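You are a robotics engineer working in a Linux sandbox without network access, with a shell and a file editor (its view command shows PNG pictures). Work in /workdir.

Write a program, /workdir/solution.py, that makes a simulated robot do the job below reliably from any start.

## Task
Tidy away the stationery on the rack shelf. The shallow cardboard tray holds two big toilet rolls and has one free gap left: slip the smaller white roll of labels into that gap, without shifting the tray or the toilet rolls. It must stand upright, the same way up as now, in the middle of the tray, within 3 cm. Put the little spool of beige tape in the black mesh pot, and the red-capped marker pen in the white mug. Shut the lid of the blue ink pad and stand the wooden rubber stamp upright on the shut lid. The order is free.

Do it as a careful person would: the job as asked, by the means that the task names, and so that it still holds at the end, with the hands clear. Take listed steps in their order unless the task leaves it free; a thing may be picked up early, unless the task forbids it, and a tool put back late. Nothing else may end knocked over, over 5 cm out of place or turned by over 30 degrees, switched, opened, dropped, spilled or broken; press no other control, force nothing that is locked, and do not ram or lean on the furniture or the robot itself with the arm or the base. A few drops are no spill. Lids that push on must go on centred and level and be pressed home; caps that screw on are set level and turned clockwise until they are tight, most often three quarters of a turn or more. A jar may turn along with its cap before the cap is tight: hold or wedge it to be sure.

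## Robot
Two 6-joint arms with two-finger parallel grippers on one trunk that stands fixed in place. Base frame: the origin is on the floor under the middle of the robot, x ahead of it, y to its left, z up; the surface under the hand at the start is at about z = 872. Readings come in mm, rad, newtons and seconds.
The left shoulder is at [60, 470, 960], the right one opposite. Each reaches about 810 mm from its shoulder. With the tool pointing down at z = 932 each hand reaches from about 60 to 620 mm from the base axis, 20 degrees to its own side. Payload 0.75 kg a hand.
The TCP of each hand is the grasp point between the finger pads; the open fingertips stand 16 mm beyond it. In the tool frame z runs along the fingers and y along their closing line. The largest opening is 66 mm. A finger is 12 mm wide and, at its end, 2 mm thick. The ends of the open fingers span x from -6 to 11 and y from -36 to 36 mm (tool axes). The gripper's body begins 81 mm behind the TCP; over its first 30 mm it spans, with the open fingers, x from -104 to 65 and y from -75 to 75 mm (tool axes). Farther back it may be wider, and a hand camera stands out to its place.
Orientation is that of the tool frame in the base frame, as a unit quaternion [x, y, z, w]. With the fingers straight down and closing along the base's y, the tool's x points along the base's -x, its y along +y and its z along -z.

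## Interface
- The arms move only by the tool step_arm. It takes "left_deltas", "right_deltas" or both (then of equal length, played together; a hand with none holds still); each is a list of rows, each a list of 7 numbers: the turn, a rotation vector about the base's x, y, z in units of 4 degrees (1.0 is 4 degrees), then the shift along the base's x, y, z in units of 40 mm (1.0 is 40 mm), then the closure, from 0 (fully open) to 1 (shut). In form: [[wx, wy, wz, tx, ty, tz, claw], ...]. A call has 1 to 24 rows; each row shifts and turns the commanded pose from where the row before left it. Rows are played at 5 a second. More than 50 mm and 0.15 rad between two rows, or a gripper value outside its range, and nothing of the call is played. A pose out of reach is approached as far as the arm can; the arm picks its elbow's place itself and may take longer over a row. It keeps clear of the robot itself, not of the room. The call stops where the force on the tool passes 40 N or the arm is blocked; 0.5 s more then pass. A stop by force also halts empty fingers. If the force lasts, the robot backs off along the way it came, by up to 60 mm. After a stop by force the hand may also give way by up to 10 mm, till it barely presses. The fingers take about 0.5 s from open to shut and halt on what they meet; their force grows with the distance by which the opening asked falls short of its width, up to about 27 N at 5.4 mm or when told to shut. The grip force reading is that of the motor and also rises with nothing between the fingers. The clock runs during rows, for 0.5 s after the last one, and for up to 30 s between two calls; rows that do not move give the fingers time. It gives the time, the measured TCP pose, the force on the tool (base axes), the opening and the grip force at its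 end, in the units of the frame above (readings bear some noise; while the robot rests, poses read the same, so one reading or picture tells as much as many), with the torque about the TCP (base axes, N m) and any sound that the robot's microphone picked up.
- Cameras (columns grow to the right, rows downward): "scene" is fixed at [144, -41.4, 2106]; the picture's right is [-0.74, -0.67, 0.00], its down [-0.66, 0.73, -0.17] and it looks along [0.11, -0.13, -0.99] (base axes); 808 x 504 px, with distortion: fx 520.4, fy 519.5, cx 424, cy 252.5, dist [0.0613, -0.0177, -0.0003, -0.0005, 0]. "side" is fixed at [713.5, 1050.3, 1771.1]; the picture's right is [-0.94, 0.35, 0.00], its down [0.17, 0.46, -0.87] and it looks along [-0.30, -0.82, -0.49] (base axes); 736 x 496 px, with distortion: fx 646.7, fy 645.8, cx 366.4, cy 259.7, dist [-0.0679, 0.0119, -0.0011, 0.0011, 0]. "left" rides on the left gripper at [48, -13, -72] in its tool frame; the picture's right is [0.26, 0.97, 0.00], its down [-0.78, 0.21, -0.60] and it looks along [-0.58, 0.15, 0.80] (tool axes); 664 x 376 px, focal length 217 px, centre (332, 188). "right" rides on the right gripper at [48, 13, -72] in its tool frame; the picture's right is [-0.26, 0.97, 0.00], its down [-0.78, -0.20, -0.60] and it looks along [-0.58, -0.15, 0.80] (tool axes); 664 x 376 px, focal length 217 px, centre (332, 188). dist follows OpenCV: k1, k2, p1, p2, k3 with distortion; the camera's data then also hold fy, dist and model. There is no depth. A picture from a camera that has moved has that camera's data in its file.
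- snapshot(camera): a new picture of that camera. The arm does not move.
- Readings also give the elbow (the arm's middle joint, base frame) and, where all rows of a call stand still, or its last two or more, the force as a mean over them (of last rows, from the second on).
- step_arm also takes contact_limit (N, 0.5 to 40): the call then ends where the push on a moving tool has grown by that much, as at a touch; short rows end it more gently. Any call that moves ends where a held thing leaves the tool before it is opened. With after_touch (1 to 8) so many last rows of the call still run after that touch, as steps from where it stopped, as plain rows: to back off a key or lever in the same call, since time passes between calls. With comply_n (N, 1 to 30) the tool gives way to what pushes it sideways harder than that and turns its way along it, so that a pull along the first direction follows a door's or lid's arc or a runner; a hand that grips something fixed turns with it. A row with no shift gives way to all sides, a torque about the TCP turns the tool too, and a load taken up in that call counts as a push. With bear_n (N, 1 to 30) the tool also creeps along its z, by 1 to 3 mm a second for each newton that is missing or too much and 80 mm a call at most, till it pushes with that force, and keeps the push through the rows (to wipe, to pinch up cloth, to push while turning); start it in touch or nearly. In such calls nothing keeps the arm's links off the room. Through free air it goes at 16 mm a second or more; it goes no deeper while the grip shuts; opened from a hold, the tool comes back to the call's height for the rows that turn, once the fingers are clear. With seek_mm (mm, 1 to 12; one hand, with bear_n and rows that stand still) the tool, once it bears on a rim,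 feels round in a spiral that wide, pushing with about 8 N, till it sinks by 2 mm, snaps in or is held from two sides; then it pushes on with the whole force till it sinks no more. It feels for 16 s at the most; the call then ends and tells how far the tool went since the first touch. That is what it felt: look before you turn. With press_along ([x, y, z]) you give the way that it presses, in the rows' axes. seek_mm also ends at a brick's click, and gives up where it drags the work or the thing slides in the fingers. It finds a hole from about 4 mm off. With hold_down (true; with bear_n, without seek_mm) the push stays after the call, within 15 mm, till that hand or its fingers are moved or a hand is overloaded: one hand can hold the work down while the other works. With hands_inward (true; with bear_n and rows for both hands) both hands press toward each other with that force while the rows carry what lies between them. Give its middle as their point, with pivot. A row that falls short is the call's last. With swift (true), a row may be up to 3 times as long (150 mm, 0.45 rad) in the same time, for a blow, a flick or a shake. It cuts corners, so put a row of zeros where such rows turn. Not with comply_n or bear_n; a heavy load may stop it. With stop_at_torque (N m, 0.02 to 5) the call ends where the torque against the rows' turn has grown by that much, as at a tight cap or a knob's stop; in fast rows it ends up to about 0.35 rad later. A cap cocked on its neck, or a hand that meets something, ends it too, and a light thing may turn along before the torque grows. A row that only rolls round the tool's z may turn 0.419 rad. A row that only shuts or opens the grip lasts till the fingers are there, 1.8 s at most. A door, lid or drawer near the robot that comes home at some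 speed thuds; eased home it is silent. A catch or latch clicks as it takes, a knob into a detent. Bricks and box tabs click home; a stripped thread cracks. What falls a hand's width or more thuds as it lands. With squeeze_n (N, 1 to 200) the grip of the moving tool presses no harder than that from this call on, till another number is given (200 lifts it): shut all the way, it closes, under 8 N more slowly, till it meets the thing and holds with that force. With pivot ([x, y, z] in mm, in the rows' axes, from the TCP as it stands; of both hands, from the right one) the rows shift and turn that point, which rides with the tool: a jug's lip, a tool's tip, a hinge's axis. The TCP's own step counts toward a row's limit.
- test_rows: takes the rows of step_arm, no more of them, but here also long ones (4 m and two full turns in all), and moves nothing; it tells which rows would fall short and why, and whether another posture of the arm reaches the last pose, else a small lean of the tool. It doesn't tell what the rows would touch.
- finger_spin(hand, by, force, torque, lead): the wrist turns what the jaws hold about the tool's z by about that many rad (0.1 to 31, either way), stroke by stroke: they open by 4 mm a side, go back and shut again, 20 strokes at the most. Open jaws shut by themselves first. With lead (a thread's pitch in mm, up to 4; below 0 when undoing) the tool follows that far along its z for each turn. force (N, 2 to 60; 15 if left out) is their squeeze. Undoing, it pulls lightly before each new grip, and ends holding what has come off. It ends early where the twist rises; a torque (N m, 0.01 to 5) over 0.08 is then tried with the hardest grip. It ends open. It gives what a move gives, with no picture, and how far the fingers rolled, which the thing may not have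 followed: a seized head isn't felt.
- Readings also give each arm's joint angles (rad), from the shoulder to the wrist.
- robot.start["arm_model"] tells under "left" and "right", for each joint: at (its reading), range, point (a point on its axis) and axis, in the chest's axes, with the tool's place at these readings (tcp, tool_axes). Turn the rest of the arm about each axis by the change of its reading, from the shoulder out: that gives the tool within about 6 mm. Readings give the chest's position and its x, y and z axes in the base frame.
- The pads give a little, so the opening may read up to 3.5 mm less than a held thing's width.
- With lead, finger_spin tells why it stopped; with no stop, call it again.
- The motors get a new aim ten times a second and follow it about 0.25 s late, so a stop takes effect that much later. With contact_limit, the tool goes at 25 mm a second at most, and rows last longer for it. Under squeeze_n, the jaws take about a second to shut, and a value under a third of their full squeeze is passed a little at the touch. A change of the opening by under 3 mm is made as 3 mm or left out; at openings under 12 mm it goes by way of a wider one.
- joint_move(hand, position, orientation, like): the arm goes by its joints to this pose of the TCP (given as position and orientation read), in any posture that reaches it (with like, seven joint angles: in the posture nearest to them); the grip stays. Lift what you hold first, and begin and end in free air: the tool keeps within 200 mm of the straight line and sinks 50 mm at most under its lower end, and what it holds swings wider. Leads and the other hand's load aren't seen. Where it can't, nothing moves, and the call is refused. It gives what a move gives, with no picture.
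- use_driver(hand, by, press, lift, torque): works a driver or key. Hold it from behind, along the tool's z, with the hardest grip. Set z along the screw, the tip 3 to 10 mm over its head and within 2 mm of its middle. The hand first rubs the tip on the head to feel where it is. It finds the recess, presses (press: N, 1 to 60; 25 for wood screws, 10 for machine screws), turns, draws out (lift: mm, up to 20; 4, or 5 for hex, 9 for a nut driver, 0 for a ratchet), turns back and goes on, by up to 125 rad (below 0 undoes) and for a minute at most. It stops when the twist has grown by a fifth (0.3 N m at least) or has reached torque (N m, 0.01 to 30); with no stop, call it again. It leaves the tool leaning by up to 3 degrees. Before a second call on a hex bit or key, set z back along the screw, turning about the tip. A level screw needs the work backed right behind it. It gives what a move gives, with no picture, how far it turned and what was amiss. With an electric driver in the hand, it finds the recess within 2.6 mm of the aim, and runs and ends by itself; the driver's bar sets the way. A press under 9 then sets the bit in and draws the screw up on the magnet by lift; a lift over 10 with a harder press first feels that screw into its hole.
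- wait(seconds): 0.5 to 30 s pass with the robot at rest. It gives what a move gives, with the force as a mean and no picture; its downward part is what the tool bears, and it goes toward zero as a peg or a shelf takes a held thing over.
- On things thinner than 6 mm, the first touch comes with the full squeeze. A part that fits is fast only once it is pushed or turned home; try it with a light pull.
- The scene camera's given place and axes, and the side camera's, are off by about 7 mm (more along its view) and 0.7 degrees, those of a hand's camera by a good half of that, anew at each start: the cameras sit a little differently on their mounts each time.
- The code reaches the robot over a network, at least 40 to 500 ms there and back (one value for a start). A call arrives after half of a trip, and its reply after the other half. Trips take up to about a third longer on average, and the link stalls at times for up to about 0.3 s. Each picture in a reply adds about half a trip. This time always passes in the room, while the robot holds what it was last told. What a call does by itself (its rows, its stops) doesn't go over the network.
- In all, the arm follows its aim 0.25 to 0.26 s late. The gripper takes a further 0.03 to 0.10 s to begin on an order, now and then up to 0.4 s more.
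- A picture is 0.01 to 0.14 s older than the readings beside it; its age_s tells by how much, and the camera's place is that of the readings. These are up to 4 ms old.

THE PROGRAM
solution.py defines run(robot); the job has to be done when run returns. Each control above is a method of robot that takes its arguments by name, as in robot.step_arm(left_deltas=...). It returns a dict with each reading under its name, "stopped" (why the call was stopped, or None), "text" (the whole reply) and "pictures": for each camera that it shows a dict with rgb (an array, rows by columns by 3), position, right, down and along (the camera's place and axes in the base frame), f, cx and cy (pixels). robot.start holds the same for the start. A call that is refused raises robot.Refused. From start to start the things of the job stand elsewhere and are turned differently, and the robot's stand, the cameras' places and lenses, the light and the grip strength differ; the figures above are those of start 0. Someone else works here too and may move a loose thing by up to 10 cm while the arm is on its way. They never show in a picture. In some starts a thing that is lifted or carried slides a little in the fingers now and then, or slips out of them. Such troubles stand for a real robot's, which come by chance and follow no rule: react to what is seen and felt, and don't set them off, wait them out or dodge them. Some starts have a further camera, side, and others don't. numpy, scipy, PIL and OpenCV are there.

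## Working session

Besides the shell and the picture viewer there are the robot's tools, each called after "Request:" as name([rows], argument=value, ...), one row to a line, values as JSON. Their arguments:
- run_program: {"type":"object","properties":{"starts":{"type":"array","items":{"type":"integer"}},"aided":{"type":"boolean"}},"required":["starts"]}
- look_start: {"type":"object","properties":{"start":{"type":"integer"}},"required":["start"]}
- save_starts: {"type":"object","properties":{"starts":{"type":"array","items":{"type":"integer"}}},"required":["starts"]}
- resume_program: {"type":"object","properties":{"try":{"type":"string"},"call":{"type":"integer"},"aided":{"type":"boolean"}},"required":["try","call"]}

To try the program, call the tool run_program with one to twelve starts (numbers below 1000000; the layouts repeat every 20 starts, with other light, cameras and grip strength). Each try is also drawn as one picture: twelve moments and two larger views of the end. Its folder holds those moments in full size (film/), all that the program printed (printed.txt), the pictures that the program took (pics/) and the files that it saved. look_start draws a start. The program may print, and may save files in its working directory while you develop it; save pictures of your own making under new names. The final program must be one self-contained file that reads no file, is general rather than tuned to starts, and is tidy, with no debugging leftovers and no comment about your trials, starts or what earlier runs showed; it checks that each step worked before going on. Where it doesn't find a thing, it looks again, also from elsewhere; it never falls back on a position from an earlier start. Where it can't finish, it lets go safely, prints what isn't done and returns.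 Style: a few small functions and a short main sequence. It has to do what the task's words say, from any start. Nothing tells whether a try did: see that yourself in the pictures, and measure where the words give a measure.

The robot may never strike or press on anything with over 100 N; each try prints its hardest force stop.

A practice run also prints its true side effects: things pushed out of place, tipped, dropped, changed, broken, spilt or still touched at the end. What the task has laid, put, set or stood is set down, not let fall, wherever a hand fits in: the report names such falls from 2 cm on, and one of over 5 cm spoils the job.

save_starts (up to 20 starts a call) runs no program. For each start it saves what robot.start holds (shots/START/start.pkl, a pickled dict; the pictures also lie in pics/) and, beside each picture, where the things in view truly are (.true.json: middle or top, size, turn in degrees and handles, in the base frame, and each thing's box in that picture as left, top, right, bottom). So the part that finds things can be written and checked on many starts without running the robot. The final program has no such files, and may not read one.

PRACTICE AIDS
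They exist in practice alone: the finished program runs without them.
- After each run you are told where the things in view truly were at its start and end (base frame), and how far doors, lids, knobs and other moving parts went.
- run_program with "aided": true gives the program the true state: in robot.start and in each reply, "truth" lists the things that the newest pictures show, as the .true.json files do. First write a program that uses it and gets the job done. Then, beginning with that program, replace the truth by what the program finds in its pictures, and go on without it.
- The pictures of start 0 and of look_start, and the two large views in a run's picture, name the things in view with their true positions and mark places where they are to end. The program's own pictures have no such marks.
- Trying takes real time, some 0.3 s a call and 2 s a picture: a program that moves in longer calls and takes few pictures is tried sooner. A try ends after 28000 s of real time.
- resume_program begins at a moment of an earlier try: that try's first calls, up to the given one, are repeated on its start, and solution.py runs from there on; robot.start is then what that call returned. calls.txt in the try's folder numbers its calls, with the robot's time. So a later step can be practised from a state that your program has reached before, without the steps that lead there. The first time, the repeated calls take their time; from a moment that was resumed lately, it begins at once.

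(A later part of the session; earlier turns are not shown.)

```bash
cd /workdir && sed -n 1,420p solution.py
```

```text
"""Tidy the stationery on the rack shelf.

Each thing is a small 3-D model whose outlines are fitted to the hand cameras' pictures. One Kalman
filter holds the places of the things and the errors of the arms, so moves are planned in true
coordinates. Lengths are in mm, poses are 4 x 4 matrices.
"""
from dataclasses import dataclass
from itertools import product

import cv2
import numpy as np
from scipy.linalg import block_diag
from scipy.optimize import differential_evolution
from scipy.spatial import ConvexHull
from scipy.spatial.transform import Rotation

SHELF = 872.0
WORK_AREA = np.array([(160, -760), (735, 330)])
UP = np.array([0.0, 0.0, 1.0])
PADS = np.array([5.3, 0.0, 9.0])  # the middle between the finger pads, in the tool frame
DEG = np.pi / 180


# ---------------------------------------------------------------- geometry

def spin(vector):
    return cv2.Rodrigues(np.asarray(vector, float))[0]


def about_x(angle):
    return spin((angle, 0, 0))


def about_y(angle):
    return spin((0, angle, 0))


def about_z(angle):
    return spin((0, 0, angle))


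def frame(position=(0, 0, 0), axes=np.eye(3)):
    pose = np.eye(4)
    pose[:3, :3], pose[:3, 3] = axes, position
    return pose


def placed(pose, points):
    return np.asarray(points, float) @ pose[:3, :3].T + pose[:3, 3]


def shifted(pose, shift):
    return frame(pose[:3, 3] + shift, pose[:3, :3])


def heading_of(pose):
    return np.arctan2(pose[1, 0], pose[0, 0])


def between(start, goal):
    """Shift and rotation vector that lead from one pose to the other."""
    turn = Rotation.from_matrix(goal[:3, :3] @ start[:3, :3].T).as_rotvec()
    return np.r_[goal[:3, 3] - start[:3, 3], turn]


def apart(start, goal, lever):
    """How far apart two poses are, with a turn counted at the end of a lever."""
    return np.linalg.norm(between(start, goal) * (1, 1, 1, lever, lever, lever))


def moved(pose, twist):
    return frame(pose[:3, 3] + twist[:3], spin(twist[3:]) @ pose[:3, :3])


def unit(vector):
    return vector / (np.linalg.norm(vector, axis=-1, keepdims=True) + 1e-9)


def box(xs, ys, zs):
    """All combinations of the coordinates: the corners of a box, or a grid."""
    return np.array(list(product(xs, ys, zs)), float)


def lathe(*rings, count=40):
    """Corners of a round body given as (radius, height) rings."""
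    angles = np.arange(count) * 2 * np.pi / count
    return np.array([(r * np.cos(a), r * np.sin(a), z) for r, z in rings for a in angles])


def disc(radius, top):
    return lathe((radius, top - 0.2), (radius, top))


def rod(radius, start, end):
    """Corners of a round rod that lies on the shelf along x."""
    return lathe((radius, start), (radius, end), count=20)[:, ::-1] + (0, 0, PEN_AXIS)


def skin(hulls, spacing):
    """Points all over the surfaces of convex bodies."""
    weights = np.array([(i, j, 14 - i - j) for i in range(15) for j in range(15 - i)]) / 14
    points = np.vstack([*hulls, *((weights @ c[ConvexHull(c).simplices]).reshape(-1, 3) for c in hulls)])
    return points[np.unique(points // spacing, axis=0, return_index=True)[1]]


# ---------------------------------------------------------------- models

def tint(rgb):
    """Log brightness, yellowness and redness; their differences hardly depend on the light."""
    mix = np.float32([[0.13, 0.5, 1.0], [0.13, 0.5, -1.0], [0.13, -1.0, 0.0]])
    return np.log(np.asarray(rgb, np.float32) + 20) @ mix


STEEL, PAPER, GREY, BLACK = (110, 120, 127), (170, 173, 171), (94, 96, 93), (46, 47, 50)
CORE, CARD, WOOD, BEIGE = (45, 37, 27), (83, 69, 51), (120, 101, 80), (149, 140, 104)
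RED, BLUE, INK, SHADED = (131, 61, 61), (27, 37, 73), (24, 25, 28), (130, 131, 129)
REDDISH, PEN_AXIS, ANY_YAW = 0.25, 8.75, range(0, 360, 15)
PEN_ENDS = frame((-23, 0, PEN_AXIS), about_y(90 * DEG)), frame((110.6, 0, PEN_AXIS), about_y(-90 * DEG))
SHUT, UPRIGHT, OPEN, FLAT = 0, 88, 100, 180


class Part:
    """A convex piece of a thing. A clear part hides nothing; an unlined one shows no outline of its own."""

    def __init__(self, corners, colour, clear=False, lined=True):
        self.corners, self.tint, self.clear, self.lined = corners, tint(colour), clear, lined
        self.planes = np.unique(ConvexHull(corners).equations.round(4), axis=0)
        self.centre = corners.mean(0)
        self.reach = np.linalg.norm(corners - self.centre, axis=1).max()

    def depth(self, eye, rays):
        """How far along each ray the part is met; infinite for a miss."""
        depths, aim = np.full(len(rays), np.inf), self.centre - eye
        close = (rays @ aim) ** 2 > (aim @ aim - self.reach ** 2) * np.einsum('ij,ij->i', rays, rays)
        if close.any():
            slope = self.planes[:, :3] @ rays[close].T + 1e-9
            crossing = -(self.planes[:, :3] @ eye + self.planes[:, 3])[:, None] / slope
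            near = np.where(slope < 0, crossing, 0).max(0)
            depths[close] = np.where(near < np.where(slope > 0, crossing, np.inf).min(0), near, np.inf)
        return depths


class Thing:
    """A rigid model with its origin on the shelf.

    `clarity` is the support that a picture of it usually gives. A thing that is not round has `yaws` to try,
    and its first part's colour at the height `key`. Once disturbed, it may have come to rest otherwise:
    `upsets` lists the parts, pose and yaws for that. `solids` and `hollow` tell where a hand cannot go."""

    def __init__(self, name, parts, clarity=0.8, yaws=(0,), key=None, upsets=(), solids=None, hollow=None):
        self.name, self.parts, self.clarity, self.key = name, parts, clarity, key
        self.rests, self.solids, self.hollow = [(parts, np.eye(4), yaws), *upsets], solids, hollow
        self.base = self.slot = self.holder = None
        self.missing, self.handled, self.stowed = True, False, False
        self.hints, self.missed_at, self.tried = [], [], []

    def hulls(self):
        return [part.corners for part in self.solids or self.parts]

    def distance(self, points):
        """Distance of points, given in the thing's frame, from its material."""
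        gaps = np.min([(p.planes[:, :3] @ points.T + p.planes[:, 3:]).max(0) for p in self.solids or self.parts], 0)
        if self.hollow:
            radius, floor = self.hollow
            gaps = np.maximum(gaps, np.minimum(radius - np.hypot(*points[:, :2].T), points[:, 2] - floor))
        return gaps


def toilet_roll():
    body = Part(lathe((56, 4), (56, 100), (55.4, 101.8)), PAPER)
    floor = Part(lathe((88, 0), (88, 4), count=12), CARD, lined=False)
    return Thing('toilet roll', [body, Part(disc(20.3, 102), CORE), floor], 0.68, solids=[body])


def label_roll():
    parts = [Part(lathe((33.2, 0), (33.2, 51.8)), PAPER), Part(disc(11.6, 52), CORE)]
    return Thing('label roll', parts, 0.75, upsets=[(parts, frame(13.5 * UP, about_x(24 * DEG)), ANY_YAW[::2])])


def tape_spool():
    pin = Part(lathe((3.9, 0), (3.9, 42), count=12), PAPER)
    parts = [Part(lathe((25, 11), (25, 30.6)), BEIGE), Part(disc(12.9, 31), PAPER), pin]
    return Thing('tape spool', parts, 0.82, upsets=[(parts, frame((0, 14, 1.8), about_x(27.5 * DEG)), ANY_YAW)])


def pen_pot():
    foot, rim = Part(lathe((39.6, 0), (39.6, 9)), BLACK), Part(lathe((40.1, 91.5), (40.1, 98)), BLACK, clear=True)
    with_margin = Part(lathe((40, 0), (52, 70), (52, 98)), BLACK)
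    return Thing('mesh pot', [foot, rim], 0.62, solids=[with_margin], hollow=(37.5, 5))


def mug():
    body = Part(lathe((35, 0), (38, 6), (39.4, 94.8)), PAPER)
    any_handle = Part(lathe((50, 20), (77, 45), (77, 70), (60, 86), count=16), PAPER)
    return Thing('mug', [body, Part(disc(35.7, 95), GREY)], 0.52, solids=[body, any_handle], hollow=(34.5, 10))


def mug_handle(yaw):
    loop = lathe((25.5, -7), (29, -3.5), (29, 3.5), (25.5, 7), count=20)
    pose = frame(axes=about_z(yaw)) @ frame((47, 0, 55), about_x(90 * DEG))
    return Thing('handle', [Part(placed(pose, loop), SHADED)])


def marker_pen():
    """The origin is under the middle of the cap, and x points to the tail."""
    parts = [Part(rod(8.6, -23, 24.4), RED), Part(rod(8.25, 24.4, 103.4), PAPER), Part(rod(8, 103.4, 110.6), RED)]
    yaws = range(0, 360, 5)
    propped = frame(5 * UP, about_y(-14 * DEG)), frame(27 * UP, about_y(14 * DEG))
    return Thing('marker pen', parts, yaws=yaws, key=PEN_AXIS, upsets=[(parts, rest, yaws) for rest in propped])


def rubber_stamp():
    block = np.vstack([box((-30.2, 30.2), (-14.3, 14.3), (3, 15.5)), box((-29, 29), (-13, 13), [17])])
    knob = lathe((7.6, 38), (13, 51), (15.2, 57), (15.5, 62), (14.5, 67.5), (11, 72.5), (4.6, 76.8), count=20)
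    neck = lathe((7, 17), (7.6, 38), count=12)
    parts = [Part(corners, WOOD) for corners in (block, knob, neck)]
    toppled = (frame((0, 62, 14.3), about_x(89 * DEG)), frame((0, 59, -4), about_x(71 * DEG)),
               frame((-59, 0, 34), about_y(108 * DEG)))
    return Thing('stamp', parts, yaws=ANY_YAW[:12], key=62, upsets=[(parts, rest, ANY_YAW) for rest in toppled])


def lid_frame(angle):
    """The ink pad's hinge runs along x; the shut lid points from it along -y."""
    return frame((0, 36, 9), about_x(-angle * DEG))


PAD_FORMS = {angle: [Part(box((-54.5, 54.5), (-36, 36), (0, 8.5)), BLUE),
                     Part(placed(lid_frame(angle), box((-54.5, 54.5), (-71.7, 0.5), (0, 7))), BLUE)]
             for angle in (SHUT, UPRIGHT, OPEN, FLAT)}


def ink_pad():
    upsets = [(PAD_FORMS[angle], np.eye(4), range(-48, 49, 8)) for angle in (SHUT, UPRIGHT, FLAT)]
    return Thing('ink pad', PAD_FORMS[OPEN], yaws=range(0, 360, 8), key=9, upsets=upsets)


def cardboard_tray():
    walls = [box(xs, ys, (0, 30)) for xs, ys in (((-150, 150), (-80, -77)), ((-150, 150), (77, 80)),
                                                 ((-150, -147), (-80, 80)), ((147, 150), (-80, 80)))]
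    return Thing('tray', [Part(c, CARD) for c in walls + [box((-150, 150), (-80, 80), (0, 4))]])


def rack():
    """The goods at the back of the shelf and the rack's sides."""
    zones = (((635, 900), (-400, 500), (0, 108)), ((550, 900), (130, 500), (0, 108)),
             ((100, 900), (-900, -765), (0, 400)), ((100, 900), (535, 700), (0, 400)))
    return Thing('rack', [Part(box(*zone), STEEL) for zone in zones])


def finger_hulls(opening):
    """The tips, shafts and roots of the two fingers, in the tool frame."""
    sections = [(16, (0.4, 10.2), (-0.45, 1.15)), (-6, (-7.4, 14.7), (1.7, 10.6)), (-27, (-20, 20), (3.5, 21)),
                (-42, (-27, 29), (4.5, 25)), (-60, (-20, 24), (5.5, 27))]
    return [np.vstack([box(xs, side * (opening / 2 + np.array(ys)), [z]) for z, xs, ys in sections[a:b]])
            for a, b in ((0, 2), (1, 3), (2, 5)) for side in (-1, 1)]


def gripper_skin(opening):
    """Points on the fingers, their carriage and rail, the motor, the cameras and the wrist."""
    carriage = box((-20, 20), (-opening / 2 - 26, opening / 2 + 26), (-82, -60))
    body = [box((-37, 29), (-75, 75), (-96, -70)), box((-113, 12), (-28, 28), (-130, -90)),
            box((40, 61), (-21, 21), (-92, -71))]
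    wrist = box((-42, 42), (-42, 42), (-240, -127))
    return np.vstack([skin(finger_hulls(opening), 6), skin([carriage, *body], 12), skin([wrist], 25)])


# ---------------------------------------------------------------- pictures

class View:
    """A hand camera's picture. All points and poses given to it are in the camera's frame."""

    def __init__(self, picture):
        tints = cv2.GaussianBlur(tint(picture['rgb']), (0, 0), 0.7)
        self.image = np.dstack([tints, np.ones_like(tints[..., 0])])
        self.focal, self.centre = picture['f'], np.array([picture['cx'], picture['cy']]) - 0.5

    def pixels(self, points):
        return points[..., :2] / np.maximum(points[..., 2:], 3) * self.focal + self.centre

    def rays(self, pixels):
        return np.c_[(pixels - self.centre) / self.focal, np.ones(len(pixels))]

    def cover(self, hulls):
        free = np.ones(self.image.shape[:2], np.uint8)
        for corners in hulls:
            cv2.fillConvexPoly(free, cv2.convexHull(self.pixels(corners).astype(np.int32)), 0)
        self.image[..., 3] = cv2.erode(free, np.ones((5, 5)))

    def at(self, pixels):
        """The tints at these pixels, and whether they are in free view."""
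        values = cv2.remap(self.image, pixels.astype(np.float32), None, cv2.INTER_LINEAR)
        return values[..., :3], values[..., 3] > 0.99

    def contrast(self, pixels, normals, width):
        (inside, free), (outside, also_free) = self.at(pixels - width * normals), self.at(pixels + width * normals)
        return inside - outside, free & also_free

    def area(self, corners, colour):
        """How many square mm of a colour show within the outline of a convex body."""
        region = np.zeros(self.image.shape[:2], np.uint8)
        cv2.fillConvexPoly(region, cv2.convexHull(self.pixels(corners).astype(np.int32)), 1)
        hues = self.image[region * self.image[..., 3] > 0][:, 1:3] - tint(STEEL)[1:]
        count = np.sum(likeness(hues, (tint(colour) - tint(STEEL))[1:]) > 0.85)
        return count * (corners[:, 2].mean() / self.focal) ** 2


def likeness(seen, expected):
    """1 for equal contrasts, 0 for unrelated ones, -1 for opposite ones."""
    size = np.einsum('...i,...i', seen, seen) + np.einsum('...i,...i', expected, expected)
    return 2 * np.einsum('...i,...i', seen, expected) / (size + 0.001)


def first_hits(rays, scene):
    """The depth and the tint of the first opaque part on each ray."""
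    nearest, tints = np.full(len(rays), np.inf), np.tile(tint(STEEL), (len(rays), 1))
    for thing, pose in scene:
        eye, local = -pose[:3, 3] @ pose[:3, :3], rays @ pose[:3, :3]
        for part in thing.parts:
            if not part.clear:
                depth = part.depth(eye, local)
                tints[depth < nearest] = part.tint
                nearest = np.minimum(nearest, depth)
    return nearest, tints


def silhouette(view, corners, spacing=3.0):
    """Points along the outline of a convex body, and the outline's outward normals in the picture."""
    order = cv2.convexHull(view.pixels(corners).astype(np.float32), returnPoints=False).ravel()
    ring = corners[np.r_[order, order[0]]]
    lengths = np.r_[0, np.cumsum(np.linalg.norm(np.diff(ring, axis=0), axis=1))]
    stations = np.arange(spacing / 2, lengths[-1], spacing)
    points = np.stack([np.interp(stations, lengths, column) for column in ring.T], 1)
    along = unit(np.diff(view.pixels(ring), axis=0))[np.searchsorted(lengths, stations) - 1]
    return points, along[:, ::-1] * (1, -1)


class Outline:
    """The edges that a thing would show at a pose, among other things."""

    def __init__(self, view, thing, pose, others=()):
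        parts = [part for part in thing.parts if part.lined]
        pieces = [silhouette(view, placed(pose, part.corners)) for part in parts]
        points, normals = (np.vstack(column) for column in zip(*pieces))
        tints = np.repeat([part.tint for part in parts], [len(p) for p, _ in pieces], 0)
        outside = view.rays(view.pixels(points) + 0.8 * normals)
        depth, behind = first_hits(outside, [(thing, pose)])
        own = (depth > points[:, 2] - 3) & (np.abs(tints - behind).sum(1) > 0.03)
        self.size = max(own.sum(), 1)
        depth, behind = first_hits(outside[own], [(thing, pose), *others])
        shown = (depth > points[own, 2] - 3) & (points[own, 2] > 15)
        self.view, self.points, self.normals = view, points[own][shown], normals[own][shown]
        self.contrasts = (tints[own] - behind)[shown]

    def support(self, shifts=np.zeros((1, 3)), width=2.0):
        """For each shift: how well the picture bears the outline out, and the share of it in view."""
        if not len(self.points):
            return np.zeros((2, len(shifts)))
        width = np.hypot(width, 0.8 * self.view.focal / self.points[:, 2:])
        seen, free = self.view.contrast(self.view.pixels(self.points + shifts[:, None]), self.normals, width)
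        count, match = free.sum(1), likeness(seen, self.contrasts)
        return (match * np.abs(match) * free).sum(1) / (count + 0.05 * self.size), count / self.size

    def offsets(self, reach):
        """How many pixels along its normal each point's edge lies, and how far that can be trusted."""
        steps = np.arange(-reach - 1, reach + 1.1, 0.5)
        normals = self.normals[:, None]
        pixels = self.view.pixels(self.points)[:, None] + steps[:, None] * normals
        slope = np.linalg.norm(self.view.contrast(pixels, normals, 0.7)[0] * (2, 1, 1), axis=2)
        seen, free = self.view.contrast(pixels, normals, 1.8)
        before, here, after = slope[:, :-2], slope[:, 1:-1], slope[:, 2:]
        quality = (likeness(seen, self.contrasts[:, None]).clip(0) + 0.3) * np.minimum(slope / 0.12, 1) * free
        quality = quality[:, 1:-1] * (here >= before) * (here > after)
        best = np.arange(len(quality)), np.argmax(quality * np.exp(-0.5 * (steps[1:-1] / reach) ** 2), 1)
        fine = 0.25 * (before - after)[best] / np.minimum((before - 2 * here + after)[best], -1e-6)
        return steps[1:-1][best[1]] + np.clip(fine, -0.5, 0.5), quality[best] / 1.3

    def gradients(self, origin):
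        """Pixels that each point moves along its normal for a twist of the thing about `origin`."""
        depth = self.points[:, 2:]
        slant = -(self.normals * self.points[:, :2]).sum(1, keepdims=True) / depth
        by_shift = np.c_[self.normals, slant] * self.view.focal / depth
        return np.c_[by_shift, np.cross(self.points - origin, by_shift)]


def best_pose(view, thing, poses, shifts, in_view, others=()):
    """The best support among these poses, each with these shifts and that share in view, and the pose that has it."""
    best = -1, None
    for pose in poses:
        support, share = Outline(view, thing, pose, others).support(shifts)
        scores = support * (share > in_view)
        if scores.max() > best[0]:
            best = scores.max(), shifted(pose, shifts[scores.argmax()])
    return best


def red_shown(view, thing, pose, shifts):
    """For each shift: how many square mm of a thing's red parts are red in the picture, less some for the rest."""
    pixels = view.pixels(placed(pose, np.vstack(thing.hulls()))).clip(0, view.image.shape[1::-1])
    (left, top), (right, bottom) = pixels.min(0), pixels.max(0) + 1
    rays = view.rays(np.mgrid[left:right:2, top:bottom:2].reshape(2, -1).T)
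    depth, tints = first_hits(rays, [(thing, pose)])
    points = (rays * depth[:, None])[tints[:, 2] > REDDISH]
    if not len(points):
        return np.zeros(len(shifts))
    seen, free = view.at(view.pixels(points + shifts[:, None]))
    areas = (2 * points[:, 2] ** 2 / (points[:, 2] + shifts[:, 2:]) / view.focal) ** 2
    return (areas * free * np.where(seen[..., 2] > REDDISH, 1, -0.6)).sum(1)


def fit_outline(view, thing, pose, spread, others, start):
    """Fit a thing's pose, expected at `pose` with covariance `spread`, from `start` on.

    Returns the twist from `pose` to the fit and the information that the picture gives about it."""
    twist, information = between(pose, start), np.zeros((6, 6))
    for reach in (7, 5, 3, 2, 2):
        now = moved(pose, twist)
        outline = Outline(view, thing, now, others)
        if len(outline.points) < 8:
            break
        (offsets, trust), gradients = outline.offsets(reach), outline.gradients(now[:3, 3])
```

```bash
cd /workdir && sed -n 420,900p solution.py
```

```text
        (offsets, trust), gradients = outline.offsets(reach), outline.gradients(now[:3, 3])
        offsets = offsets + gradients @ twist
        noise = np.hypot(1.2, 0.8 * view.focal / outline.points[:, 2])
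        for scale in (1, 0.5, 0.3):
            weights = trust / noise ** 2 / (1 + ((offsets - gradients @ twist) / (scale * reach)) ** 2)
            information = gradients.T @ (gradients * weights[:, None])
            twist = np.linalg.solve(np.eye(6) + spread @ information, spread @ gradients.T @ (weights * offsets))
    return twist, information


class Filter:
    """Kalman filter over slots of six numbers."""

    def __init__(self):
        self.mean, self.cov = np.zeros(0), np.zeros((0, 0))

    def add(self, cov):
        self.mean, self.cov = np.r_[self.mean, np.zeros(6)], block_diag(self.cov, cov)
        return slice(len(self.mean) - 6, len(self.mean))

    def fade(self, slot, keep, sigma):
        """Keep a share of what is known about a slot, whose spread is otherwise `sigma`."""
        self.mean[slot] *= keep
        self.cov[slot] *= keep
        self.cov[:, slot] *= keep
        self.cov[slot, slot] += np.diag((1 - keep ** 2) * np.square(sigma))

    def jacobian(self, pose_of, slots):
        base, matrix = pose_of(), np.zeros((6, len(self.mean)))
        for i in np.r_[slots]:
            self.mean[i] += 1e-4
            matrix[:, i] = between(base, pose_of()) / 1e-4
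            self.mean[i] -= 1e-4
        return matrix

    def update(self, jacobian, spread, twist, information):
        gain = self.cov @ jacobian.T
        self.mean += gain @ np.linalg.solve(spread, twist)
        self.cov -= gain @ np.linalg.solve(np.eye(6) + information @ spread, information) @ gain.T
        self.cov = (self.cov + self.cov.T) / 2


# ---------------------------------------------------------------- arms

class Setback(Exception):
    """A step went wrong and has to be tried again."""


class Lost(Setback):
    """A thing is nowhere to be seen."""


def succeeds(action, *arguments):
    try:
        action(*arguments)
    except Setback as setback:
        print('setback:', setback)
        return False
    return True


def tool_axes(heading, tilt=0.0, roll=0.0):
    """The fingers point down, tilted toward the heading."""
    return about_z(heading) @ about_y(np.pi - tilt) @ about_z(roll)


def camera_pose(picture):
    axes = np.array([picture['right'], picture['down'], picture['along']]).T
    return frame(picture['position'], Rotation.from_matrix(axes).as_matrix())


class Chain:
    """Kinematics of one arm: waist, shoulder, elbow and a wrist of roll, pitch and roll."""

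    RANGE = np.array([(-2.0, -1.6, 0.3, -2.6, 0.35, -2.92), (2.0, 1.17, 3.0, 2.6, 2.12, 2.92)])
    BEND = np.array([0, 0.196, -0.196, 0, 0, 0])

    def __init__(self, model, chest):
        shoulder, elbow, wrist, tcp = np.array([model['point'][i] for i in (1, 3, 5)] + [model['tcp']])
        self.shoulder = shoulder + chest
        self.upper, self.fore, self.hand = np.linalg.norm([elbow - shoulder, wrist - elbow, tcp - wrist], axis=1)

    def pose(self, joints):
        waist, shoulder, elbow, roll, pitch, twist = joints + self.BEND
        upper = about_z(waist) @ about_y(shoulder)
        fore = upper @ about_y(elbow)
        tool = fore @ about_z(roll) @ about_y(pitch) @ about_z(twist)
        return frame(self.shoulder + self.upper * upper[:, 2] + self.fore * fore[:, 2] + self.hand * tool[:, 2], tool)

    def to_wrist(self, pose):
        return pose[:3, 3] - self.hand * pose[:3, 2] - self.shoulder

    def joints(self, pose):
        """The elbow-up joint angles for a pose; out of reach, the elbow is straight."""
        x, y, z = self.to_wrist(pose)
        cosine = (x * x + y * y + z * z - self.upper ** 2 - self.fore ** 2) / (2 * self.upper * self.fore)
        waist, elbow = np.arctan2(y, x), np.arccos(min(cosine, 1))
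        shoulder = np.arctan2(np.hypot(x, y), z) - np.arctan2(self.fore * np.sin(elbow),
                                                              self.upper + self.fore * np.cos(elbow))
        wrist = (about_z(waist) @ about_y(shoulder + elbow)).T @ pose[:3, :3]
        return np.array([waist, shoulder, elbow, np.arctan2(wrist[1, 2], wrist[0, 2]),
                         np.arccos(np.clip(wrist[2, 2], -1, 1)), np.arctan2(wrist[2, 1], -wrist[2, 0])]) - self.BEND

    def dead_band(self, joints):
        """How far the command leads each joint when it falls and when it rises; friction grows with the load."""
        shoulder = 0.7 + 0.003 * np.hypot(*self.to_wrist(self.pose(joints))[:2])
        return np.array([(-0.12, -shoulder, -0.65, -0.12, -0.15, -0.15), (0.12, 0, 0, 0.12, 0.15, 0.15)]) * DEG

    def overreach(self, pose):
        return np.linalg.norm(self.to_wrist(pose)) - (self.upper + self.fore - 20)

    def within_reach(self, pose):
        """The pose, leaned outward about the TCP as far as it takes to reach it."""
        for _ in range(6):
            if self.overreach(pose) < 0.2:
                break
            lever = np.cross(pose[:3, 2], unit(self.to_wrist(pose)))
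            angle = min(self.overreach(pose) / (self.hand * np.linalg.norm(lever) + 1), 0.3)
            pose = moved(pose, np.r_[0, 0, 0, angle * unit(lever)])
        return pose


class Arm:
    """An arm that is asked for true poses: it allows for its joints' offsets and dead bands."""

    OFFSETS = np.array([1.5, 1.5, 2, 4, 4, 4]) * DEG
    DRIFT = np.array([2, 2, 2, 0.35 * DEG, 0.35 * DEG, 0.35 * DEG])
    MOUNT = np.array([4, 4, 4, 0.3 * DEG, 0.3 * DEG, 0.3 * DEG])
    WIDE, ALOFT = 66.0, SHELF + 125

    def __init__(self, robot, side, belief):
        self.robot, self.side, self.belief = robot, side, belief
        model, chest = robot.start['arm_model'][side], np.array(robot.start['chest position'])
        self.chain = Chain(model, chest)
        tool = frame(chest + model['tcp'], Rotation.from_matrix(np.transpose(model['tool_axes'])).as_matrix())
        self.nominal_mount = np.linalg.inv(tool) @ camera_pose(robot.start['pictures'][side])
        self.home = frame(self.chain.shoulder + (230, 0, 190), tool_axes(0))
        self.joints, self.opening = self.chain.joints(tool), robot.start[side + '_grip_width']
        self.wind_up, self.closure, self.calibrations, self.load = np.zeros(6), 0.0, 0, None
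        self.offsets = belief.add(self.offset_spread())
        self.drift, self.mount = belief.add(np.diag(self.DRIFT ** 2)), belief.add(np.diag(self.MOUNT ** 2))
        hulls = finger_hulls(self.opening)
        self.fingers = Thing('fingers', [Part(c, INK, lined=i < 2) for i, c in enumerate(hulls[:4])], 1.1)
        self.fingers.base, self.fingers.slot, self.fingers.holder = np.eye(4), belief.add(np.zeros((6, 6))), self

    def offset_spread(self):
        """The joints may be off by degrees, but in such a way that the TCP stays within millimetres."""
        working = np.array([0, 0.4, 1.2, 0, 1.5, 0])
        levers = np.array([between(self.chain.pose(working), self.chain.pose(working + step))[:3] / 1e-3
                           for step in 1e-3 * np.eye(6)])
        return np.linalg.inv(np.diag(self.OFFSETS ** -2) + levers @ levers.T / 4 ** 2)

    def pose(self, joints=None):
        joints = self.joints if joints is None else joints
        return moved(self.chain.pose(joints + self.belief.mean[self.offsets]), self.belief.mean[self.drift])

    def solve(self, pose):
        return self.chain.joints(moved(pose, -self.belief.mean[self.drift])) - self.belief.mean[self.offsets]

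    def lens(self):
        """The camera's pose in the tool frame."""
        return moved(self.nominal_mount, self.belief.mean[self.mount])

    def camera(self):
        return self.pose() @ self.lens()

    def grasp(self):
        """The tool's pose in the frame of the thing that it holds."""
        return np.linalg.inv(moved(self.load.base, self.belief.mean[self.load.slot]))

    def note(self, reading):
        """Take in a new reading of the tool's pose."""
        self.belief.fade(self.drift, np.exp(-apart(self.chain.pose(self.joints), reading, 150) / 250), self.DRIFT)
        self.joints = self.chain.joints(reading)

    def view(self):
        picture = self.robot.snapshot(camera=self.side)['pictures'][self.side]
        self.note(camera_pose(picture) @ np.linalg.inv(self.nominal_mount))
        return View(picture)

    def play(self, rows, **options):
        for first in range(0, len(rows), 24):
            try:
                reply = self.robot.step_arm(**{self.side + '_deltas': rows[first:first + 24]}, **options)
            except self.robot.Refused as refusal:
                raise Setback(refusal) from None
            axes = Rotation.from_quat(reply[self.side + '_orientation']).as_matrix()
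            self.note(frame(reply[self.side + '_position'], axes))
            self.opening = reply[self.side + '_grip_width']
            if reply['stopped']:
                self.wind_up = np.zeros(6)
            if self.load and self.closure == 1 and self.opening < 2.5:
                lost, self.load = self.load, None
                lost.base, lost.holder, lost.missing = self.pose() @ lost.base, None, True
                raise Setback(f'the {lost.name} has slipped out of the fingers')
            if reply['stopped']:
                raise Setback(reply['stopped'])

    def follow(self, poses):
        """Pass through poses; each joint's command leads it by its dead band."""
        rows, aim = [], self.chain.pose(self.joints + self.wind_up)
        targets = np.array([self.solve(pose) for pose in poses])
        changes = np.diff([self.joints, *targets], axis=0)
        if np.abs(changes).max() > 1:
            raise Setback('the way would flip the wrist')
        for joints, change in zip(targets, changes):
            low, high = self.chain.dead_band(joints)
            self.wind_up = np.clip(self.wind_up + change * (high - low) / (0.08 * DEG), low, high)
            twist = between(aim, self.chain.pose(joints + self.wind_up))
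            count = int(max(np.linalg.norm(twist[:3]) / 42, np.linalg.norm(twist[3:]) / 0.14)) + 1
            rows += count * [[*(twist[3:] / (4 * DEG * count)), *(twist[:3] / (40 * count)), self.closure]]
            aim = moved(aim, twist)
        self.play(rows + [[0, 0, 0, 0, 0, 0, self.closure]])

    def grip(self, opening):
        """Set the fingers; a stop by force halts them, so they are then told again."""
        self.closure = 1 - opening / self.WIDE
        rows = 2 * [[0, 0, 0, 0, 0, 0, self.closure]]
        if not succeeds(self.play, rows):
            self.play(rows)

    def line(self, goal, pace=20):
        """Go straight, by `pace` mm a row."""
        start = self.pose()
        twist, count = between(start, goal), int(apart(start, goal, 150) / pace) + 1
        self.follow([self.chain.within_reach(moved(start, twist * (k + 1) / count)) for k in range(count)])

    def settle(self, goal, pace=20, tolerance=1.3, limits=(10, 5, 5)):
        """Go straight, then take up what the joints' friction has left, more gently after an overshoot.

        A move that falls short by its limit has met something. A stretched arm is less exact."""
        aim = goal
        for limit in limits:
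            way = unit(between(self.pose(), aim)[:3])
            self.line(aim, pace)
            miss, short = between(self.pose(), goal)[:3], between(self.pose(), aim)[:3] @ way
            exactness = np.sin(min(self.joints[2] + Chain.BEND[2], np.pi / 2))
            if np.linalg.norm(miss) * exactness < tolerance:
                break
            if short * exactness > limit:
                raise Setback('something holds the hand up')
            aim = goal if short > 0 else shifted(goal, -0.3 * miss)

    def land(self, goal):
        """Come down to a pose; the last millimetres are the most exact when they are gone separately."""
        self.settle(shifted(goal, 15 * UP), 20, 2)
        self.line(shifted(goal, 6 * UP), 6)
        self.settle(goal, 4)

    def aloft(self, pose):
        """The pose, raised till hand and load pass over everything on the shelf, even if the load swings down."""
        points = [*finger_hulls(self.opening), box((-113, 61), (-28, 28), [-90]), box((-37, 29), (-75, 75), [-70])]
        load = placed(np.linalg.inv(self.grasp()), np.vstack(self.load.hulls())) if self.load else PADS[None]
        points, swing = np.vstack([*points, load]), np.linalg.norm((load - PADS)[:, ::2], axis=1).max()
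        for _ in range(3):
            lowest = min(placed(pose, points)[:, 2].min(), placed(pose, PADS)[2] - swing + 15)
            pose = self.chain.within_reach(shifted(pose, max(self.ALOFT - lowest, 0) * UP))
        return pose

    def travel(self, goal):
        """Rise, then swing over to the place above the goal."""
        if self.aloft(self.pose())[2, 3] > self.pose()[2, 3] + 8:
            self.line(self.aloft(self.pose()))
        end = self.solve(self.aloft(goal))
        count = int(np.abs((end - self.joints) / (0.06, 0.07, 0.1, 0.12, 0.12, 0.13)).max() + 0.9)
        if count:
            self.follow([self.aloft(self.pose(joints)) for joints in np.linspace(self.joints, end, count + 1)[1:]])

    def withdraw(self):
        """Rise clear of everything and open the fingers wide."""
        self.travel(self.pose())
        if self.closure:
            self.grip(self.WIDE)

    def back_off(self):
        """Let go of whatever the fingers may have caught, and only then withdraw."""
        if self.closure == 1:
            succeeds(self.grip, self.opening + 12)
        for _ in range(2):
            if succeeds(self.withdraw):
                break


# ---------------------------------------------------------------- the things on the shelf

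class World:
    """The arms and the things, and what the pictures have told about them."""

    FOUND, HINTED, KEPT = 0.76, 0.62, 0.55
    FIT_NOISE = np.diag(np.square([0.3, 0.3, 0.6, 0.3 * DEG, 0.3 * DEG, 0.3 * DEG]))
    HELD = (2, 2, 2, 4, 4, 4)
    LEVELS = (0, 4, 17, 102)
    LOOKOUTS = ((440, -290), (280, -280), (280, -70), (420, -90), (300, -520), (490, -540), (310, 130), (430, 130),
                (200, 40), (200, -200), (210, -420), (230, -660), (400, -660), (560, -400), (520, -140))

    def __init__(self, robot):
        self.belief, self.view = Filter(), None
        self.arms = self.right, self.left = Arm(robot, 'right', self.belief), Arm(robot, 'left', self.belief)
        self.working, self.full_sweeps = self.right, 0
        self.rolls = [toilet_roll(), toilet_roll()]
        self.labels, self.tape, self.pot, self.mug = label_roll(), tape_spool(), pen_pot(), mug()
        self.pen, self.stamp, self.pad = marker_pen(), rubber_stamp(), ink_pad()
        self.tray, self.rack, self.pad_place = cardboard_tray(), rack(), None
        self.things = [*self.rolls, self.pad, self.labels, self.mug, self.pot, self.tape, self.pen, self.stamp]
        for thing in self.things:
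            thing.slot = self.belief.add(np.zeros((6, 6)))

    def pose(self, thing):
        if thing is self.tray:
            a, b = sorted((self.pose(roll)[:3, 3] for roll in self.rolls), key=lambda place: place[1])
            return frame((a + b) / 2, about_z(np.arctan2(b[1] - a[1], b[0] - a[0])))
        pose = moved(thing.base, self.belief.mean[thing.slot])
        return thing.holder.pose() @ pose if thing.holder else pose

    def expect(self, thing, pose, sigma, holder=None):
        """Start afresh on a thing's pose, given in the holder's frame if it has one."""
        thing.base, thing.holder, thing.missing = pose, holder, False
        self.belief.fade(thing.slot, 0, np.multiply(sigma, (1, 1, 1, DEG, DEG, DEG)))

    def doubt(self, thing, sigma):
        """Allow for a thing having been nudged."""
        turn = sigma * DEG if thing.key else 0
        self.belief.cov[thing.slot, thing.slot] += np.diag(np.square([sigma, sigma, 0, 0, 0, turn]))

    def scene(self, without=(), seen_from=np.eye(4)):
        known = [thing for thing in self.things if not thing.missing]
        known += [self.tray] if all(roll.base is not None for roll in self.rolls) else []
        return [(thing, np.linalg.inv(seen_from) @ self.pose(thing)) for thing in known if thing not in without]

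    def outline(self, thing, camera):
        return Outline(self.view, thing, np.linalg.inv(camera) @ self.pose(thing), self.scene([thing], camera))

    def fit(self, arm, thing, start, least, in_view):
        """Fit a thing from the pose `start` on. A fit with the support and the share in view asked is taken in,
        and these two are returned."""
        def relative():
            return np.linalg.inv(arm.camera()) @ self.pose(thing)
        jacobian = self.belief.jacobian(relative, (arm.offsets, arm.drift, arm.mount, thing.slot))
        spread = jacobian @ self.belief.cov @ jacobian.T + self.FIT_NOISE
        others = self.scene([thing], arm.camera())
        twist, information = fit_outline(self.view, thing, relative(), spread, others, start)
        (support,), (share,) = Outline(self.view, thing, moved(relative(), twist), others).support()
        if support < least * thing.clarity or share < in_view or twist @ np.linalg.solve(spread, twist) > 30:
            return None
        self.belief.update(jacobian, spread, twist, information)
        return support / thing.clarity, share

    def track(self, arm, thing, shifts):
        """Look for a thing at small shifts from where it is expected."""
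        camera = arm.camera()
        shifts = shifts @ camera[:3, :3]
        support, share = self.outline(thing, camera).support(shifts)
        best = shifts[np.argmax(support * (share > 0.25) - 0.004 * np.linalg.norm(shifts, axis=1))]
        return bool(self.fit(arm, thing, shifted(np.linalg.inv(camera) @ self.pose(thing), best), self.KEPT, 0.25))

    def free_spots(self, thing, area):
        """Patches of the places in an area where a thing could rest: on the shelf or, once moved, on other things."""
        others = [(other, np.linalg.inv(pose)) for other, pose in self.scene([thing])
                  if not other.holder and not (other is self.tray and thing in self.rolls)]

        def clearance(points, things):
            return np.min([np.full(len(points), 99), *(other.distance(placed(to, points)) for other, to in things)], 0)
        steps = box(np.arange(-22.5, 23, 3), np.arange(-22.5, 23, 3), [0])
        levels = SHELF + np.array(self.LEVELS if thing.handled else [0])
        for tile in box(*(np.arange(low + 24, high + 24, 48) for low, high in area.T), levels):
            spots = tile + steps
            if tile[2] > SHELF:
                spots = spots[clearance(spots - 2.5 * UP, [pair for pair in others if not pair[0].hollow]) < 0]
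            if len(spots):
                spots = spots[(clearance(spots + 9 * UP, others) > 3) & (clearance(spots + 2 * UP, others) > 0)]
            if len(spots):
                yield spots

    def candidates(self, arm, thing, patches, rest, yaws):
        """The best supported poses of a thing on patches of places."""
        to_camera, found = np.linalg.inv(arm.camera()), []
        others = self.scene([thing], arm.camera())
        for spots in patches:
            keys = placed(to_camera, spots + placed(rest, (thing.key or thing.parts[0].centre[2]) * UP))
            tints, keep = (values[0] for values in self.view.at(self.view.pixels(keys)[None]))
            keep &= np.linalg.norm(keys, axis=1) < 480
            if thing.key:
                keep &= likeness(tints - tint(STEEL), thing.parts[0].tint - tint(STEEL)) > 0.8
            for yaw in yaws if keep.any() else ():
                pose = to_camera @ frame(spots.mean(0), about_z(yaw)) @ rest
                shifts = (spots[keep] - spots.mean(0)) @ to_camera[:3, :3].T
                support, share = Outline(self.view, thing, pose, others).support(shifts, 2.5)
                scores = support * np.clip(share / 0.3 - 1.2, 0, 1)
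                found.append((scores.max(), shifted(pose, shifts[scores.argmax()])))
        return [pose for score, pose in sorted(found, key=lambda item: -item[0])[:3] if score > 0.35 * thing.clarity]

    def search(self, arm, thing, radius=None):
        """Look for a thing all over the shelf, or within a radius of its last place, and take the best fit.

        Doubtful fits are kept as hints."""
        def state():
            return thing.parts, thing.base, thing.missing, self.belief.mean.copy(), self.belief.cov.copy()
        before, fits, known = state(), [(0, state())], thing.base is not None
        last = self.pose(thing) if known else np.eye(4)
        unmoved = [] if thing.missing else [np.linalg.inv(arm.camera()) @ last]
        patches = list(self.free_spots(thing, last[:2, 3] + [[-radius], [radius]] if radius else WORK_AREA))
        for parts, rest, yaws in thing.rests if known else thing.rests[:1]:
            thing.parts = parts
            sigma = (50, 50, 0.3, 0.1, 0.1, 30 if thing.key else 0) if rest[2, 2] == 1 else (50, 50, 5, 10, 10, 30)
            for pose in unmoved + self.candidates(arm, thing, patches, rest, heading_of(last) + np.array(yaws) * DEG):
                thing.parts = parts
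                self.expect(thing, arm.camera() @ pose, sigma)
                support, share = self.fit(arm, thing, pose, self.HINTED, 0.4) or (0, 0)
                if support > self.FOUND and share > 0.6:
                    fits.append((support, state()))
                elif support:
                    thing.hints.append((support * min(share, 0.7), parts, self.pose(thing), sigma))
                thing.parts, thing.base, thing.missing, self.belief.mean[:], self.belief.cov[:] = before
        support, best = max(fits, key=lambda fit: fit[0])
        thing.parts, thing.base, thing.missing, self.belief.mean[:], self.belief.cov[:] = best
        return support > 0

    def pose_in_hand(self, arm):
        """The load's pose in the tool frame. The pen, held by one end, may have swung down in the fingers;
        its red ends and its outline tell, as long as it is carried high in the light."""
        held, lens, rated = np.linalg.inv(arm.grasp()), arm.lens(), []
        if arm.load is not self.pen or min((self.pose(self.pen) @ end)[2, 3] for end in PEN_ENDS) < SHELF + 100:
            return held
        slant = np.arctan2(*(placed(held, self.pen.parts[1].centre) - PADS)[::2])
        slides = box(range(-10, 11, 2), (-1, 1), range(-12, 13, 4))
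        for swing in np.arange(min(-0.87 - slant, -0.1), max(0.87 - slant, 0.1), 0.05):
            pose = np.linalg.inv(lens) @ frame(PADS, about_y(swing)) @ shifted(held, -PADS)
            shifts, outline = slides @ about_y(slant + swing).T @ lens[:3, :3], Outline(self.view, self.pen, pose)
            support, share = outline.support(shifts)
            scores = red_shown(self.view, self.pen, pose, shifts) + 3 * outline.size * share * support
            scores -= slides ** 2 @ (0.3, 0, 0.1)
            rated.append((scores.max() + 60, held) if abs(swing) < 0.12 else
                         (scores.max(), lens @ shifted(pose, shifts[scores.argmax()])))
        return max(rated, key=lambda item: item[0])[1]

    def look(self, arm):
        """Take a picture. Returns the things that it shows, and those that it should show but does not."""
        self.view, shown, absent = arm.view(), [], []
        span = np.arange(-12, 12.1, 1.5)
        if arm.calibrations < 3 and arm.opening > arm.WIDE - 1:
            arm.calibrations += self.track(arm, arm.fingers, box(span, span, span))
        self.view.cover([placed(np.linalg.inv(arm.lens()), hull) for hull in finger_hulls(arm.opening)])
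        if arm.load:
            self.expect(arm.load, self.pose_in_hand(arm), self.HELD, arm)
        for thing in sorted(self.things, key=lambda thing: (thing.missing, not thing.holder)):
            if thing.stowed or thing.holder not in (None, arm):
                continue
            if thing.missing:
                shown += [thing] if self.search(arm, thing) else []
                continue
            (support,), (share,) = self.outline(thing, arm.camera()).support()
            shifts = box(span[::2], span[::2], span[::2]) if thing.holder else box(span, span, [0])
            if share > 0.25 and self.track(arm, thing, shifts):
                shown.append(thing)
            elif share > 0.4 and not thing.holder:
                if self.search(arm, thing, 140):
                    shown.append(thing)
                elif support < 0.25 * thing.clarity:
                    absent.append(thing)
        if self.pad_place is None and self.pad in shown:
            self.pad_place = self.pose(self.pad)
        return shown, absent

    def watch(self, arm, thing, planned):
        """Look, and give up an approach if the thing is no longer where the plan has it.

        If it is missed again at a place where it has since been found, the view is to blame."""
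        self.doubt(thing, 1)
        absent, place = self.look(arm)[1], planned[:3, 3]
        if thing in absent and all(np.linalg.norm(place - earlier) > 12 for earlier in thing.missed_at):
            thing.missed_at.append(place)
            raise Setback(f'the {thing.name} is not to be seen')
        if apart(planned, self.pose(thing), 60) > 16:
            raise Setback(f'the {thing.name} has moved')

    def distance(self, arm, thing):
        return np.linalg.norm(self.pose(thing)[:3, 3] - arm.chain.shoulder)

    def use(self, arm):
        """Make room for an arm by sending the other one home."""
        if arm is not self.working:
```

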